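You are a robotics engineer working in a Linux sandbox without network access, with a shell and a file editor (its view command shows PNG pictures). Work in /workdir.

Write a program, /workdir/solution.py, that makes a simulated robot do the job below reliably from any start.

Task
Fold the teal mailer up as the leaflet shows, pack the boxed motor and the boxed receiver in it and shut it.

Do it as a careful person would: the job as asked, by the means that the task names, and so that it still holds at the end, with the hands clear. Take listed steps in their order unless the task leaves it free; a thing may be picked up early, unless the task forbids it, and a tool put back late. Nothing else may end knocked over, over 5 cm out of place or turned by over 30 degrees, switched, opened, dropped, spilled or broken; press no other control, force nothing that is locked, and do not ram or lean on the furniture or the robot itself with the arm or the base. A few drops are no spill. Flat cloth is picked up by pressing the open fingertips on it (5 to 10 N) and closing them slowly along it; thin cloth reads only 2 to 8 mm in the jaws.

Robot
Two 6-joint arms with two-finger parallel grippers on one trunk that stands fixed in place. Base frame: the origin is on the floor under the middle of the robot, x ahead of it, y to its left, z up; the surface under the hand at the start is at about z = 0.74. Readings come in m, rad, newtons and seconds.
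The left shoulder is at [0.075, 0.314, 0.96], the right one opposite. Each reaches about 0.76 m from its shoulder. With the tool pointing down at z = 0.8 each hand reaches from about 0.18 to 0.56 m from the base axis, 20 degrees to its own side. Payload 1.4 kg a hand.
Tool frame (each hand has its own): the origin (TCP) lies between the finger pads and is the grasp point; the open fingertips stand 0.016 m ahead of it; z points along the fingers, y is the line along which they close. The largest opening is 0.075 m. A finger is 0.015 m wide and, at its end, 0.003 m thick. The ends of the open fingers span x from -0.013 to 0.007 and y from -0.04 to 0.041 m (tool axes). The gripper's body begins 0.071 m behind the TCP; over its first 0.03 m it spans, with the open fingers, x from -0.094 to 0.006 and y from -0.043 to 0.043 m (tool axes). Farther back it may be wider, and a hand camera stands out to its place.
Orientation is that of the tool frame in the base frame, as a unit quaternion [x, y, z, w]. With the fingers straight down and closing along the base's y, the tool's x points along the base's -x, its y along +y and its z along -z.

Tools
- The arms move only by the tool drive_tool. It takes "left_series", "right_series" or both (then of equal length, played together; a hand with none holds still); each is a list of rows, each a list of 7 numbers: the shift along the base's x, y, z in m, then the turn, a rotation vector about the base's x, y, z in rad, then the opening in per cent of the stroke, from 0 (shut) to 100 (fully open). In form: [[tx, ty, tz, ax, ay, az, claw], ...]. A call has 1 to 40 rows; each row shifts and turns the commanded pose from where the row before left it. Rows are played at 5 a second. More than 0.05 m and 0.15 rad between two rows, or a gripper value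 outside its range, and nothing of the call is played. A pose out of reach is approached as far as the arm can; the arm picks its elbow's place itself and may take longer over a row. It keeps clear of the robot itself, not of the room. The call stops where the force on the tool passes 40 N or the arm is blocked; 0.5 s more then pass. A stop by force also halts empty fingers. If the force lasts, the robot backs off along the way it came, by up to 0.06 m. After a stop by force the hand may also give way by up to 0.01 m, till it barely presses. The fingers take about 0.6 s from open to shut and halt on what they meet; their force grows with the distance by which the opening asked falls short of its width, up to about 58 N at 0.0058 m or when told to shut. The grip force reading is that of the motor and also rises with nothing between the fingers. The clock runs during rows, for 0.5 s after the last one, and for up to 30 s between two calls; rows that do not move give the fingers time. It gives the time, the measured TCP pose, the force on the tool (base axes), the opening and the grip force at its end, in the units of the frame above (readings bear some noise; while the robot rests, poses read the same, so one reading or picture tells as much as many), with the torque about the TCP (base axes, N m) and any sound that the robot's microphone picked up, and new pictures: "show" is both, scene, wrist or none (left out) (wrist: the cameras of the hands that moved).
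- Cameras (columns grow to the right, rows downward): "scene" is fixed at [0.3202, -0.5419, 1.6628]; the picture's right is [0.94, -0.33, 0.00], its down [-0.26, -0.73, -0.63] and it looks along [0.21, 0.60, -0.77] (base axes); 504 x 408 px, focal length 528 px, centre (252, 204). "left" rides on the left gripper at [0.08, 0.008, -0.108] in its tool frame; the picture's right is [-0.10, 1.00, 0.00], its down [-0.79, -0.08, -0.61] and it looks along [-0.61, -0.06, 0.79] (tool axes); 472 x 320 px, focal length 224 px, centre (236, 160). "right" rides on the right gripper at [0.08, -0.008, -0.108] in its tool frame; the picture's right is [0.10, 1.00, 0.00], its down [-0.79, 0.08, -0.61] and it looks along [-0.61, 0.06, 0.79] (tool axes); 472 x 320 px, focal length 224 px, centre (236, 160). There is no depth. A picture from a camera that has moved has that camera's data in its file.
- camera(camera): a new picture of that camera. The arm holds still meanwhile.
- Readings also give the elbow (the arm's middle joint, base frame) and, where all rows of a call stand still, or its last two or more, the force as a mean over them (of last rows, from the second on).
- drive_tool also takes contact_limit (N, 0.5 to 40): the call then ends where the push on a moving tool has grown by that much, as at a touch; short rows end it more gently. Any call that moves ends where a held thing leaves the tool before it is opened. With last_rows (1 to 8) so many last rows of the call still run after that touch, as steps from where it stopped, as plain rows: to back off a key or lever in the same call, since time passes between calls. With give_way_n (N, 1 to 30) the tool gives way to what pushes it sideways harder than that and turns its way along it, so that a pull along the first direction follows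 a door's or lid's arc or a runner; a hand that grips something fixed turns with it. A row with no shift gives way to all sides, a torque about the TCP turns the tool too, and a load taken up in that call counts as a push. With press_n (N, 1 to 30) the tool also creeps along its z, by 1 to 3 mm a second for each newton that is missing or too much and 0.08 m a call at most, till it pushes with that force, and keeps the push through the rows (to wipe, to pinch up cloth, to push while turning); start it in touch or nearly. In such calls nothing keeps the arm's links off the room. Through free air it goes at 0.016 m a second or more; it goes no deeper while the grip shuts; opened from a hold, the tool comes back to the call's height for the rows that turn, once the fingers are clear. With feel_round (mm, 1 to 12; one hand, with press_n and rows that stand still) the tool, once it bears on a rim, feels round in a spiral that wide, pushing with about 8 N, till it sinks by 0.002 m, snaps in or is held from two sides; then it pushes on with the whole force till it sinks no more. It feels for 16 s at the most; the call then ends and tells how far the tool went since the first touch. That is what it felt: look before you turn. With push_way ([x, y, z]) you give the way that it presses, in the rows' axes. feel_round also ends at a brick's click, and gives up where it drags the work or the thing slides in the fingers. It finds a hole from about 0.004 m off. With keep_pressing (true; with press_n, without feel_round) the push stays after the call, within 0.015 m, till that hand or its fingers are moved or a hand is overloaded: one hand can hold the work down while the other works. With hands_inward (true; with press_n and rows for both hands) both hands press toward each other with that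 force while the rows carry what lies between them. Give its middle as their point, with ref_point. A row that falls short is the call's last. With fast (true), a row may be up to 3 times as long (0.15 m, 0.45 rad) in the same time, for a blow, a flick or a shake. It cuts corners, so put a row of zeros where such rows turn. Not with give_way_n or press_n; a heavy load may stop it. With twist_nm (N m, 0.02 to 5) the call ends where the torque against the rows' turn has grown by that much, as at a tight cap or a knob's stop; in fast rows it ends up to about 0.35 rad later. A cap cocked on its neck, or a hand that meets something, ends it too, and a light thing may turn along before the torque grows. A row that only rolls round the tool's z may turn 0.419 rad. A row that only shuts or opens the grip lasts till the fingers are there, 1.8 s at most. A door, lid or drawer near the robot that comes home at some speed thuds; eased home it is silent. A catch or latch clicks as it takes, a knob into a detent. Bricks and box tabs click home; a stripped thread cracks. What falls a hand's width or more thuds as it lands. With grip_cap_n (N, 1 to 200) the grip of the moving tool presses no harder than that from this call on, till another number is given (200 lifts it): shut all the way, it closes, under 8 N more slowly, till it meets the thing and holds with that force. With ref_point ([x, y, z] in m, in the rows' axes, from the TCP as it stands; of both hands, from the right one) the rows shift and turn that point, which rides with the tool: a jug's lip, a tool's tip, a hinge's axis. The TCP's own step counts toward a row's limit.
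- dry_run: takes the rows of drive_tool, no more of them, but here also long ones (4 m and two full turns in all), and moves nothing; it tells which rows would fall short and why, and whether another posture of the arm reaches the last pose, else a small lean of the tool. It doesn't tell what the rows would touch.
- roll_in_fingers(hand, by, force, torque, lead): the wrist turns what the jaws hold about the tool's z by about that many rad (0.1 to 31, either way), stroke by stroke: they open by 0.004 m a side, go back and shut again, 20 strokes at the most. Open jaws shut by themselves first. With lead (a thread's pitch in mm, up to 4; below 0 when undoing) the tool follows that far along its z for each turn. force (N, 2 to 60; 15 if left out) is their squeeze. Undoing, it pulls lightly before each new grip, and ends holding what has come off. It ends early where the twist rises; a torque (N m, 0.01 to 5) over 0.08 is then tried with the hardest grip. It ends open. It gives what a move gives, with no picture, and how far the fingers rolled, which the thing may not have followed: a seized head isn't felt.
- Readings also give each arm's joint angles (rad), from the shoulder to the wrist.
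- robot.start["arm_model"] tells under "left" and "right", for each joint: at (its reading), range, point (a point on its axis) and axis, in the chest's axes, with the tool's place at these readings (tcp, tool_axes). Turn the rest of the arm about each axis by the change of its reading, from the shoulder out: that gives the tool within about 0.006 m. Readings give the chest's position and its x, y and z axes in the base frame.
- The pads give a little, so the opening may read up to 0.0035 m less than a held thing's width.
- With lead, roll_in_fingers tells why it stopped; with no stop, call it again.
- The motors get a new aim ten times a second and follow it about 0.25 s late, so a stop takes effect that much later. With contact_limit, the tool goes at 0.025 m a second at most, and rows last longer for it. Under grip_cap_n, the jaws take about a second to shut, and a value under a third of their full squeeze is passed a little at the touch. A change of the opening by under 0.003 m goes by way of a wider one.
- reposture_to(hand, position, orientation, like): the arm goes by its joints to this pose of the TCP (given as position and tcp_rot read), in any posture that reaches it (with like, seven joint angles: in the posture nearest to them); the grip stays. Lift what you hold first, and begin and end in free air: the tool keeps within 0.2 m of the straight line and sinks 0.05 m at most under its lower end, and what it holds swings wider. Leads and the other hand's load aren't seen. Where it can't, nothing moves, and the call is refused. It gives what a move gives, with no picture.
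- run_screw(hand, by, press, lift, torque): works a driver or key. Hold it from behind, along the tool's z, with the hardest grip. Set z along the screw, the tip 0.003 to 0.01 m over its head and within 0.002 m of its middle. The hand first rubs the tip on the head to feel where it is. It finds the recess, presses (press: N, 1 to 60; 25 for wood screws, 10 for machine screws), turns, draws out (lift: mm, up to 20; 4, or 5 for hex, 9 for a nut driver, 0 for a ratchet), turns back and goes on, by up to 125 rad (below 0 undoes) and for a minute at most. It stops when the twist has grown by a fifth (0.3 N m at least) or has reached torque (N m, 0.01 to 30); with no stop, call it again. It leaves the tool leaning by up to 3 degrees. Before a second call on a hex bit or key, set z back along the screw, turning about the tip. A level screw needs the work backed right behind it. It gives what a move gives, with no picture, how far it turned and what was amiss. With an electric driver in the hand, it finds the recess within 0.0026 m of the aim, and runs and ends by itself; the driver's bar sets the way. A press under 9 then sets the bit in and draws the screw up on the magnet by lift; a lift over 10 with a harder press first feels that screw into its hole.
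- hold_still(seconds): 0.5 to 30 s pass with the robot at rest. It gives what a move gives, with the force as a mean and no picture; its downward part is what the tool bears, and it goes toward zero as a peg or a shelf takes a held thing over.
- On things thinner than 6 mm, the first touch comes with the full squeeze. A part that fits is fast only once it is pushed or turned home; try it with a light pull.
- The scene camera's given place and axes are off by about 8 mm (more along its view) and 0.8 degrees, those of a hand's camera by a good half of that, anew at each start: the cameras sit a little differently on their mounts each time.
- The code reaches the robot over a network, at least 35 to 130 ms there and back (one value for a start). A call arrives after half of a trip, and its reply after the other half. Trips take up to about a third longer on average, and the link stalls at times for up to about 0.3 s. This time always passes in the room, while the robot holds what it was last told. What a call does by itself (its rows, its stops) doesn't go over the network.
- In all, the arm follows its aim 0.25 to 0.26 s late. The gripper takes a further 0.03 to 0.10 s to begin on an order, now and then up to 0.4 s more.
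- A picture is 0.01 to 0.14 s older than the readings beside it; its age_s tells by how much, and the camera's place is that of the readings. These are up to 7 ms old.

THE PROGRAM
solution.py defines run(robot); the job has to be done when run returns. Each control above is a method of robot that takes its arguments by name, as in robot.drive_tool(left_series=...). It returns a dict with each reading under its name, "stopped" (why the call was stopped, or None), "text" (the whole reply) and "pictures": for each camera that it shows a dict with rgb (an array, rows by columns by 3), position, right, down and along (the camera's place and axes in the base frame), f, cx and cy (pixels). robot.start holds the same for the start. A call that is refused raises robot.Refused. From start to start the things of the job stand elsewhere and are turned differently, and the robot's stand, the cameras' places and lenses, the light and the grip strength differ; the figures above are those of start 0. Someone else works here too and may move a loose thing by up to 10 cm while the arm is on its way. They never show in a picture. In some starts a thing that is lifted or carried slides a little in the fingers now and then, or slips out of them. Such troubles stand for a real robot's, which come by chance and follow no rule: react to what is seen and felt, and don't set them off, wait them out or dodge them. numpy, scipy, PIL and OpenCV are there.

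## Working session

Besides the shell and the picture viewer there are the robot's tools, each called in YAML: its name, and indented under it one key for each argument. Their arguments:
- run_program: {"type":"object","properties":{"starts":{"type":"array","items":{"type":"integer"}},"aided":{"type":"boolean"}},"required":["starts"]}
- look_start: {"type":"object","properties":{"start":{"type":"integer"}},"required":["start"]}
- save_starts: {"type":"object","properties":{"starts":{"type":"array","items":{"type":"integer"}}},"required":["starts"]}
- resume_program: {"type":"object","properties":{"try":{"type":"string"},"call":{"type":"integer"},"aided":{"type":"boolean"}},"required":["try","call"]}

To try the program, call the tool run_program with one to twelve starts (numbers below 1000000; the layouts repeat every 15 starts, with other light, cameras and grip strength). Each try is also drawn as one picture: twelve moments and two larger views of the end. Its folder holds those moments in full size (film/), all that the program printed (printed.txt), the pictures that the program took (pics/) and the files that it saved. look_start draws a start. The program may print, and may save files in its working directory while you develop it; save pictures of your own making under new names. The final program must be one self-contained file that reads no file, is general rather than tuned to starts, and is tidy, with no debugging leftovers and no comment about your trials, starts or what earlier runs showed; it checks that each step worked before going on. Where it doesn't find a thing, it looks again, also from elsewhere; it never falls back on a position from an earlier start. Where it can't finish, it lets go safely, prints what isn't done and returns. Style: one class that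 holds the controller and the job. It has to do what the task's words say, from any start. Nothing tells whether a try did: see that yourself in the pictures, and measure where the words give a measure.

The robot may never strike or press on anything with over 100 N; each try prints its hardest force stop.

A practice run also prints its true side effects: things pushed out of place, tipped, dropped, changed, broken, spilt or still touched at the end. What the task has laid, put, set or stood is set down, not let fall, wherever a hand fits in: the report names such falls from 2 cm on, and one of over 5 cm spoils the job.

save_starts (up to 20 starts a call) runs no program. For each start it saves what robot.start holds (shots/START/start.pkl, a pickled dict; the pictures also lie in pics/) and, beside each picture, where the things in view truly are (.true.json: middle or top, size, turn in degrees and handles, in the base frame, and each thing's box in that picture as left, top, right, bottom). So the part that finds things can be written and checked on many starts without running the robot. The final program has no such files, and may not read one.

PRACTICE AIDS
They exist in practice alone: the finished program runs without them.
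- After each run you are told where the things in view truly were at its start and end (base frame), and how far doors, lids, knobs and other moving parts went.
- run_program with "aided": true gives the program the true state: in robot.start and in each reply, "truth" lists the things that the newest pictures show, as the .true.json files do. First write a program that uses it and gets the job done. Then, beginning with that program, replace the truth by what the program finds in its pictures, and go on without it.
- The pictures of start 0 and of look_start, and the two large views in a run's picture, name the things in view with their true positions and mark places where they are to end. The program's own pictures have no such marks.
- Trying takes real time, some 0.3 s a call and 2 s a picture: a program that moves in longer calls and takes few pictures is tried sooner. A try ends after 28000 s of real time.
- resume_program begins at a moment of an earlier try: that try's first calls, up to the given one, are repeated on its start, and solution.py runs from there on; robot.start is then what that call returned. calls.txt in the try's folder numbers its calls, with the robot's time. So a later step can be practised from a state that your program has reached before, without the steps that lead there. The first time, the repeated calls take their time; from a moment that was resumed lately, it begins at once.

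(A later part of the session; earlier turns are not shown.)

```bash
cd /workdir; ls; ls src; wc -l src/*.py
```

```text
dev
pics
runs
shots
solution.py
src
start0
0_head.py
1_arm.py
2_see.py
3_cal.py
4_boxes.py
4_lay.py
5_tools.py
6_walls.py
7_sides.py
8_lid.py
8_run.py
9_tail.py
dev.py
ed.py
mk.py
x
   185 src/0_head.py
   245 src/1_arm.py
   357 src/2_see.py
   129 src/3_cal.py
   292 src/4_boxes.py
   157 src/4_lay.py
    72 src/5_tools.py
   184 src/6_walls.py
   157 src/7_sides.py
   166 src/8_lid.py
   211 src/8_run.py
     3 src/9_tail.py
   130 src/dev.py
    10 src/ed.py
    26 src/mk.py
  2324 total
```

```bash
cd /workdir; grep -n "MARK\|TROUBLE\|FAILED\|TRY\|INJECT\|END" runs/115_start80/log.txt | cut -c1-220
```

```text
1:0 INJECT 2 receiver
25:58 MARK cleared t=72
30:80 TRY lay the blank square 0 margin 7.9
34:99 MARK s1 t=109
38:111 TRY lift the back wall 0 margin -9.3
42:123 TRY lift the back wall 1 margin -9.5
44:133 TRY lift the back wall 2 margin 6.0
47:146 TRY raise the back wall 0 margin 6.3
48:146 MARK back t=206
54:161 TRY raise the front wall 0 margin 19.7
57:172 TRY stand the front wall upright 0 margin 0.6
58:172 MARK s2 t=270
62:196 TRY fold the right ears in 0 margin 13.3
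66:220 TRY fold the left ears in 0 margin 16.4
67:220 MARK s3 t=405
71:238 TRY raise the right wall 0 margin 14.9
75:256 TRY raise the left wall 0 margin 14.0
76:256 MARK s4 t=483
89:301 TRY lock the right wall 0 margin 30.6
90:301 MARK right t=577
100:335 TRY lock the left wall 0 margin 30.1
101:335 MARK left t=642
102:335 MARK s5 t=642
109:356 TRY put the motor in the mailer 0 margin 39.2
114:369 INJECTED [74.3  2.3 91.1] [0.403, 0.002, 0.741] -88.0 front=81.3 back=81.0 lid=-21.0 tuck=-1.3 Rfe=89.2 Rbe=89.2 Ro=89.4 Rt=88.4 Ri=90.9 Lo=89.4 Lt=85.1 {'name': 'boxed receiver', 'centre': [0.408, -0.076, 0.808]
117:379 TRY put the receiver in the mailer 0 margin 17.4
118:379 MARK s6 t=708
125:408 TRY fold the right wing in 0 margin 9.9
130:428 TRY fold the left wing in 0 margin 5.9
131:428 MARK wings t=819
136:447 TRY fold the tuck flap 0 margin 6.0
140:461 TRY stand the lid upright 0 margin 10.6
141:461 MARK s7 t=898
152:489 TROUBLE tuck the lid in a hand is held up 
157:514 FAILED shut the mailer is not as it should be 
158:527 END [0.319, -0.072, 0.741] -151.0 front=79.6 back=79.3 lid=17.3 tuck=18.9 Rbe=89.2 Rw=92.6 Ro=89.4 Rt=85.8 Ri=93.4 Lfe=89.2 Lw=90.8 Lo=89.4 Lt=84.7
```

```bash
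cd /workdir; sed -n 125,160p runs/115_start80/log.txt | cut -c1-420; cat src/8_lid.py
```

```text
408 TRY fold the right wing in 0 margin 9.9
412 LOOK [-1] 0.67/115 [412.3  -1. ] -87.2 d [ 0.3 -2.7] front=79~3(80) back=82(80) lid=-23 Rfe=90(89) Rbe=90(89) Rw=96(94) Ro=90(89) Rt=90(88) Ri=90(92) Lfe=90(89) Lbe=90 Lo=91(89) Lt=90(85) Li=90(94)
417 wing 3 [0.403, 0.001, 0.742] -87.0 front=79.9 back=79.6 lid=-26.6 tuck=-1.2 Rfe=89.2 Rbe=89.2 Ro=89.3 Rt=87.6 Ri=91.7 Lbe=89.2 Lw=156.8 Lt=85.0 Li=94.3
421 LOOK [-1] 0.92/137 [414.9  -0.5] -87.4 d [2.6 0.6] front=79~3(79) back=82(80) lid=-23 Rfe=90(89) Rbe=90(89) Rw=96(94) Ro=90(89) Rt=90(87) Ri=90(92) Lfe=90(89) Lbe=90(89) Lw=92(91) Lo=91(89) Lt=90(85) Li=90(94)
428 LOOK [1, -1] 0.81/339 [413.7  -0. ] -87.9 d [-1.2  0.4] front=78 back=82 lid=-23(-21) Rfe=90(89) Rbe=90(89) Rw=96(94) Ro=90(89) Rt=90(87) Ri=90(92) Lfe=90(89) Lbe=90(89) Lw=92(91) Lo=90(89) Lt=90(85) Li=90(94)
428 TRY fold the left wing in 0 margin 5.9
428 MARK wings t=819
431 LOOK [-1] 0.68/122 [413.7  -1.7] -88.0 d [-0.  -1.7] front=78(79) back=82(79) lid=-23(-21) Rfe=90(89) Rbe=90(89) Rw=96(94) Ro=90(89) Rt=90(87) Ri=90(93) Lfe=90 Lbe=90 Lw=92(91) Lo=90(89) Lt=90(85) Li=90
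435 tuck pinched 5.70 [0.403, 0.003, 0.742] -87.0 front=79.5 back=79.4 lid=-26.1 tuck=32.9 Rfe=89.2 Rbe=89.2 Rw=93.9 Ro=89.4 Rt=87.1 Ri=93.4 Lw=91.2 Lt=84.9
438 tuck most [0.403, 0.003, 0.741] -87.0 front=79.5 back=79.3 lid=-21.4 tuck=101.9 Rfe=89.2 Rbe=89.2 Rw=93.8 Ro=89.4 Rt=87.0 Ri=93.5 Lw=91.2 Lt=84.9
447 LOOK [1, -1] 0.80/233 [415.    1.7] -87.8 d [1.2 3.4] front=78 back=81 lid=-21~3(-17) tuck=61~8(60) Rfe=90 Rbe=90(89) Rw=96(94) Ro=90(89) Rt=90(86) Ri=90~3(93) Lfe=90 Lbe=90(89) Lw=92(91) Lo=90(89) Lt=90(85) Li=90(94)
447 TRY fold the tuck flap 0 margin 6.0
451 tuck pinched 2.10 [0.403, 0.004, 0.742] -88.0 back=79.3 lid=-16.7 tuck=59.0 Rbe=89.2 Rw=93.8 Ro=89.4 Rt=86.1 Ri=93.2 Lfe=89.2 Lbe=89.2 Lw=91.1 Lo=89.4 Lt=84.9 Li=94.4
454 lid most [0.375, 0.006, 0.741] -87.0 front=79.5 back=79.4 lid=15.7 tuck=65.0 Rw=93.8 Rt=86.1 Lfe=89.2 Lbe=89.2 Lw=91.1 Lo=89.4 Lt=84.9 Li=94.4
461 LOOK [1, -1] 0.79/312 [388.1   5.1] -88.5 d [-26.8   3.4] front=79 back=80 lid=4(3) tuck=59(60) Rfe=90 Rbe=90~3(89) Rw=95(94) Ro=91(89) Rt=90~3(86) Ri=90~3(93) Lfe=90 Lbe=90(89) Lw=92(91) Lo=90(89) Lt=90(85) Li=90(94)
461 TRY stand the lid upright 0 margin 10.6
461 MARK s7 t=898
461 slide mailer -1 (422, 0)
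472 LOOK [1, -1] 0.77/270 [407.   -5.7] -92.3 d [-15.   -5.7] front=79 back=80 lid=3(1) tuck=59(60) Rfe=90~3 Rbe=90~3(89) Rw=95(94) Ro=91(89) Rt=90~3(86) Ri=90~3(93) Lfe=90 Lbe=90(89) Lw=92(91) Lo=91(89) Lt=90(85) Li=90(94)
475 LOOK [1] 0.83/136 [401.5  -3.9] -89.6 d [-5.5  1.8] front=79 back=80(79) lid=4(2) tuck=59(60) Rfe=90~3 Rbe=90~3(89) Rw=95(94) Ro=91 Rt=90~3(86) Ri=90~3(93) Lfe=90 Lbe=90(89) Lw=92(91) Lo=91(89) Lt=90(85) Li=90~3(94)
479   steer 1 [-1.2 -0.3  0.1] [0. 0. 0.] [0.389, -0.005, 0.741] -88.0 back=79.4 lid=18.0 tuck=81.6 Rbe=89.2 Rw=93.7 Rt=86.0 Ri=93.3 Lbe=89.2 Lw=91.0 Lo=89.4 Lt=84.8 Li=94.4
481   steer 1 [-1.3  0.5  0.3] [-0.8 -0.2  0.1] [0.389, -0.005, 0.741] -88.0 back=79.4 lid=22.3 tuck=98.5 Rbe=89.2 Rw=93.7 Rt=86.0 Ri=93.3 Lbe=89.2 Lw=91.0 Lo=89.4 Lt=84.8 Li=94.4
483   steer 1 [-1.1  0.4  1.6] [-1.8  0.1  0.3] [0.389, -0.005, 0.741] -88.0 back=79.4 lid=24.9 tuck=100.9 Rbe=89.2 Rw=93.7 Rt=86.0 Ri=93.3 Lbe=89.2 Lw=91.0 Lo=89.4 Lt=84.8 Li=94.4
485   steer 1 [-1.5 -4.1 -2.8] [-2.6  0.4  1.4] [0.389, -0.005, 0.741] -88.0 front=79.6 back=79.5 lid=40.2 tuck=104.6 Rbe=89.2 Rw=93.7 Rt=86.0 Lbe=89.2 Lw=91.0 Lo=89.4 Lt=84.8 Li=94.4
487   steer 1 [ 0.3 -8.5 -7.6] [0. 0. 0.] [0.386, -0.003, 0.741] -87.0 front=79.6 back=79.5 lid=42.6 tuck=112.2 Rbe=89.2 Rw=93.7 Rt=86.0 Lbe=89.2 Lw=91.0 Lo=89.4 Lt=84.8 Li=94.4
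487   steer -1 [2.1 5.  4.9] [0. 0. 0.] 
489   steer 1 [  3.1 -13.9 -11.4] [ 0.2 -5.9 -5.3] [0.385, -0.002, 0.741] -87.0 front=79.6 back=79.6 lid=40.2 tuck=118.9 Rbe=89.2 Rw=92.7 Rt=86.0 Lbe=89.2 Lw=91.0 Lo=89.4 Lt=84.8 Li=94.4
489 TROUBLE tuck the lid in a hand is held up 
502 LOOK [1, -1] 0.29/220 [ 387.7 -152.2] -97.8 d [ -13.7 -148.3] front=73(80) back=78(80) lid=54~3(12) tuck=59(15) Rfe=90(89) Rbe=90(89) Rw=95~8(93) Ro=91(89) Rt=90(86) Ri=90(93) Lfe=90 Lbe=90 Lw=92~8(91) Lo=91 Lt=90(85) Li=90
506 LOOK [1, -1, 0] 0.31/323 [ 340.8 -128.2] -135.6 d [ -60.7 -124.3] front=56~3(80) back=61(80) lid=79(12) tuck=93~7(2) Rfe=90(89) Rbe=90(89) Rw=95~8(93) Ro=91(89) Rt=90(86) Ri=90(93) Lfe=90 Lbe=90 Lw=101~6(91) Lo=91 Lt=90(85) Li=90(94)
510 LOOK [1, -1, 0] 0.19/335 [292.8 -85.9] -144.4 d [-108.6  -82. ] front=55~5(80) back=75(80) lid=29(12) tuck=-22~4(-1) Rfe=90(89) Rbe=90(89) Rw=95~6(93) Ro=92(89) Rt=90(86) Ri=90(93) Lfe=90 Lbe=90 Lw=98(91) Lo=91(89) Lt=90(85) Li=90(94)
514 LOOK [1, -1, 0] 0.13/322 [353.5 -78.7] 13.6 d [-48.  -74.8] front=78(80) back=74~3(79) lid=80~4(15) tuck=-40~5(11) Rfe=90(89) Rbe=90(89) Rw=95~7(93) Ro=91(89) Rt=90(86) Ri=90 Lfe=90 Lbe=90(89) Lw=92~8(91) Lo=91 Lt=90(85) Li=90(94)
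514 FAILED shut the mailer is not as it should be 
527 END [0.319, -0.072, 0.741] -151.0 front=79.6 back=79.3 lid=17.3 tuck=18.9 Rbe=89.2 Rw=92.6 Ro=89.4 Rt=85.8 Ri=93.4 Lfe=89.2 Lw=90.8 Lo=89.4 Lt=84.7

    # ---- Lid ----

    def fold_wing(self, side):
        """Fold a wing nearly flat and hold it there, until it springs back no farther than square."""
        def poker(degrees, force=0, gap=0):
            self.note(side, 'wing', degrees)
            self.expect('lid', lid + force * 3 * np.cos(np.radians(degrees)), 3)
            return self.against(side, 'wing', (109, 153), attitude(55, 85, 0, -20), force * Z, gap)

        for deeper in (3, 1.5, 5, 9)[:2 + self.tries]:
            start, lid = self.angle(('wing', side)), self.angle('lid')
            behind = poker(start, gap=6)
            self.move({side: [self.shifted(side, behind, (50, -10, 35)), self.shifted(side, behind, (30, 0, 6))]})
            self.move({side: [behind]}, 6)
            self.move({side: [poker(degrees, 1.6, -deeper * degrees / 158)
                              for degrees in np.linspace(start + 8, 158, 12)]}, 6)
            self.log('wing', deeper, self.peek(side, -side))  #D
            self.wait(10)
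            self.move({side: [poker(135, 1), poker(112, .5), poker(92), poker(80, gap=8)]}, 10)
            self.move({side: [self.shifted(side, poker(80, gap=8), (45, -5, 30))]})
            self.note(side, 'wing', 88)
            self.look(side)
            if self.angle(('wing', side)) + self.doubt(('wing', side)) > 88:
                return

    def closing(self):
        """How many degrees forward of upright the lid stands."""
        return self.angle('lid') + self.angle('back') - 90

    def set_lid(self, closing, tuck):
        """Expect the lid this many degrees forward of upright, and the tuck flap at its angle."""
        self.expect('lid', closing + 90 - self.angle('back'), 6)
        self.expect('tuck', tuck, 8)

    def tuck_grip(self, closing, tuck, down=0, opening=0, back=0):
        """A waypoint with the left hand's fingers about the tuck flap."""
        self.set_lid(closing, tuck)
        return self.pinch(LEFT, 'tuck', tuck, (48, 214), attitude(-90, 0, 90, -34), opening, back, push=-down * Z)

    def take_tuck(self):
        """Pinch the tuck flap from the left. Gives how far forward of upright it then stands."""
        def about(opening, x=48, y=214):
            return self.at(LEFT, carry(self.lie(LEFT, 'tuck'), (x, y, CARD / 2)), attitude(slope, 0, 90, -34), opening)

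        slope = np.clip(self.closing() + self.angle('tuck'), 4, 60)
        self.move({LEFT: [about(50, 150, 220), about(50, 95, 225)]})
        self.move({LEFT: [about(opening) for opening in (50, 25, 25, 14, 14, 0, 0, 0)]}, 8)
        self.log('tuck pinched', self.arms[LEFT].width, self.peek(RIGHT, 0))  #D
        self.require(self.arms[LEFT].width > 1.2, 'the fingers missed the tuck flap')
        return slope

    def leave_tuck(self, closing, tuck):
        self.move({LEFT: [self.tuck_grip(closing, tuck, 0, opening) for opening in (0, 12, 30)]}, 6)
        self.move({LEFT: [self.tuck_grip(closing, tuck, 0, 30, 50)]}, 15)

    def crease_tuck(self):
        """Crease the tuck flap by a twist of the hand that pinches it, with the lid leaning back."""
        self.slide_mailer(self.target)
        self.clamp(RIGHT, -19)
        self.look(LEFT)
        closing = self.closing()
        slope, lean = self.take_tuck(), 34 + 6 * self.tries
        twist = np.linspace((closing, slope - closing, 2), (-lean, lean + 68, 5), 7)
        self.move({LEFT: [self.tuck_grip(*step) for step in twist]}, 6)
        self.log('tuck most', self.peek(RIGHT, 0))  #D
        self.wait(9)
        self.leave_tuck(-26, 61)
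        self.release(RIGHT)
        self.inspect()

    def tilt_lid(self):
        """Bring the lid forward by its tuck flap and hold it there, so that it springs back to upright."""
        self.take_tuck()
        self.move({LEFT: [self.tuck_grip(*step) for step in [(-15, 64, 6), (3, 62, 7), (20, 48, 5)]]}, 6)
        self.log('lid most', self.peek(RIGHT, 0))  #D
        self.wait(8)
        self.move({LEFT: [self.tuck_grip(10, 53, 2)]}, 6)
        self.leave_tuck(3, 56)
        self.inspect(14)

    def close_lid(self, side):
        """Take the lid and its tuck flap between two fingertips, lead the flap into the box and press the lid
        down. The other hand stands behind the back wall, so that the mailer cannot slide away."""
        def backstop(gap, force=0):
            return self.against(-side, 'back', (0, 86), attitude(54, 90, 0), force * Z, gap)

        def corner(closing, tuck, tilt, gap, force, forward=0, lift=0):
            self.set_lid(closing, tuck)
            axes, flap, lid = attitude(tilt, 0, 90, -33), self.lie(side, 'tuck'), self.lie(side, 'lid')
            across, normal = turn(X, tilt) @ Y, lid[:3, 2]
            front = carry(flap, (0, 222 - closing / 25, -self.ahead(axes, flap[:3, 2], 1)))
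            span = ((lid[:3, 3] - front) @ normal - self.ahead(axes, normal, 1) - gap) / (across @ normal)
            return self.at(side, front + across * span / 2 + lift * Z, axes, span - 2.5,
                           forward * normal - force * lid[:3, 1])

        def on_lid(closing, tilt, opening, down):
            self.set_lid(closing, 80)
            axes, lid = attitude(tilt, 0, 90, -33), self.lie(side, 'lid')
            behind = carry(lid, (0, 154, -self.ahead(axes, lid[:3, 2], 1)))
            return self.at(side, behind - turn(X, tilt) @ Y * (opening / 2 + 1.25), axes, opening, -down * Z)

        way_in = [self.shifted(-side, backstop(0), shift) for shift in ((130, 10, 70), (70, 35, 45), (0, 22, 0))]
        self.move({-side: way_in})
        self.move({-side: [backstop(2)]}, 4)
        self.look(side, shift=3)
        start, tuck = self.closing(), self.angle('tuck')
        early = np.clip(start + 15, 12, 48)
        tilt = np.interp(early, (15, 34, 48), (-4, 8, 18))
        above = corner(start, tuck, tilt, 20, 0, lift=12)
        self.move({side: [self.shifted(side, above, (40, 0, 30)), above]}, 25)
        self.move({side: [corner(start, tuck, tilt, 20, .3)]}, 5)
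        gather = [corner(early - 3, 78, tilt, 15, 1.3, .4), corner(early, 97, tilt, 8, 2.4, .5),
                  corner(early + 3, 97, tilt, 0, 2.7, .8), corner(max(early + 3, 36), 97, max(tilt, 10), 0, 2.7, .8)]
        self.steer({side: gather}, 5, 14, 10)
        lead_in = [corner(max(early + 3, 46), 97, 17, 0, 2.7, .6), corner(56, 97, 21, 0, 2.7, .6),
                   corner(64, 97, 24, 0, 2.7, .6), corner(72, 93, 24, 0, 2.7, 1)]
        self.steer({side: lead_in, -side: [backstop(0, 1.3)] * len(lead_in)}, 5, 14, 10)
        press = [on_lid(75, 17, 58, 5), on_lid(78, 9, 66, 8)] + [on_lid(closing, 3, 68, 9) for closing in (83, 88, 92)]
        self.steer({side: press}, 4, 30, (5, 5, 0))
        self.wait(10)
        self.move({side: [self.here(side), self.here(side, 25 * Z)], -side: way_in[-1:]}, 6)
        self.log('let go', self.peek(side))  #D
        self.move({side: [self.here(side, 90 * Z)]})
        self.move({-side: way_in[1::-1]})
        self.inspect()

    def press_lid(self):
        """Press the lid down near its front edge and hold it there, so that its crease takes a set."""
        def presser(closing, force=0, gap=0):
            self.set_lid(closing, 175 - closing)
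            return self.against(RIGHT, 'lid', (0, 166), attitude(0, 0, 90, -25), force * (Z + .08 * Y), gap)

        start = min(self.closing(), 78)
        near = presser(start, gap=12)
        self.move({RIGHT: [self.shifted(RIGHT, near, (20, 0, 50)), near]})
        self.move({RIGHT: [presser(start, 1), presser(92, 6)]}, 3)
        self.log('lid pressed', self.tip(RIGHT), self.peek(LEFT))  #D
        self.wait(15)
        self.move({RIGHT: [presser(90), presser(90, gap=25)]}, 4)
        self.move({RIGHT: [self.here(RIGHT, 70 * Z)]})
        self.inspect()

    def square_up(self):
        """Squeeze the front and back walls upright; their ears stick in the side walls and keep them so."""
        def pads(front, back, force=0, gap=0):
            self.expect('front', front, 3)
            self.expect('back', back, 3)
            return {RIGHT: self.against(RIGHT, 'front', (-20, -90), attitude(50, 25, 75, -12), force * Z, gap),
                    LEFT: self.against(LEFT, 'back', (17, 94), attitude(50, 90, 0, 5), force * Z, gap)}

        def go(pace, *steps):
            self.move({side: [step[side] for step in steps] for side in HANDS}, pace)

        front, back = (min(self.angle(name), 80) for name in ('front', 'back'))
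        near = pads(front, back, gap=12)
        above = {RIGHT: self.shifted(RIGHT, near[RIGHT], (30, 5, 60)),
                 LEFT: self.shifted(LEFT, near[LEFT], (60, 5, 70))}
        go(35, above, near)
        go(3, pads(front, back, gap=4), pads(front, back, .5), pads(92, 92, 6.5))
        self.log('squeezed', self.peek(RIGHT, LEFT))  #D
        self.wait(15)
        go(3, pads(90, 90, 3), pads(90, 90), pads(90, 88, gap=18))
        go(35, above)
        self.set_lid(90, 85)
        self.inspect()
```

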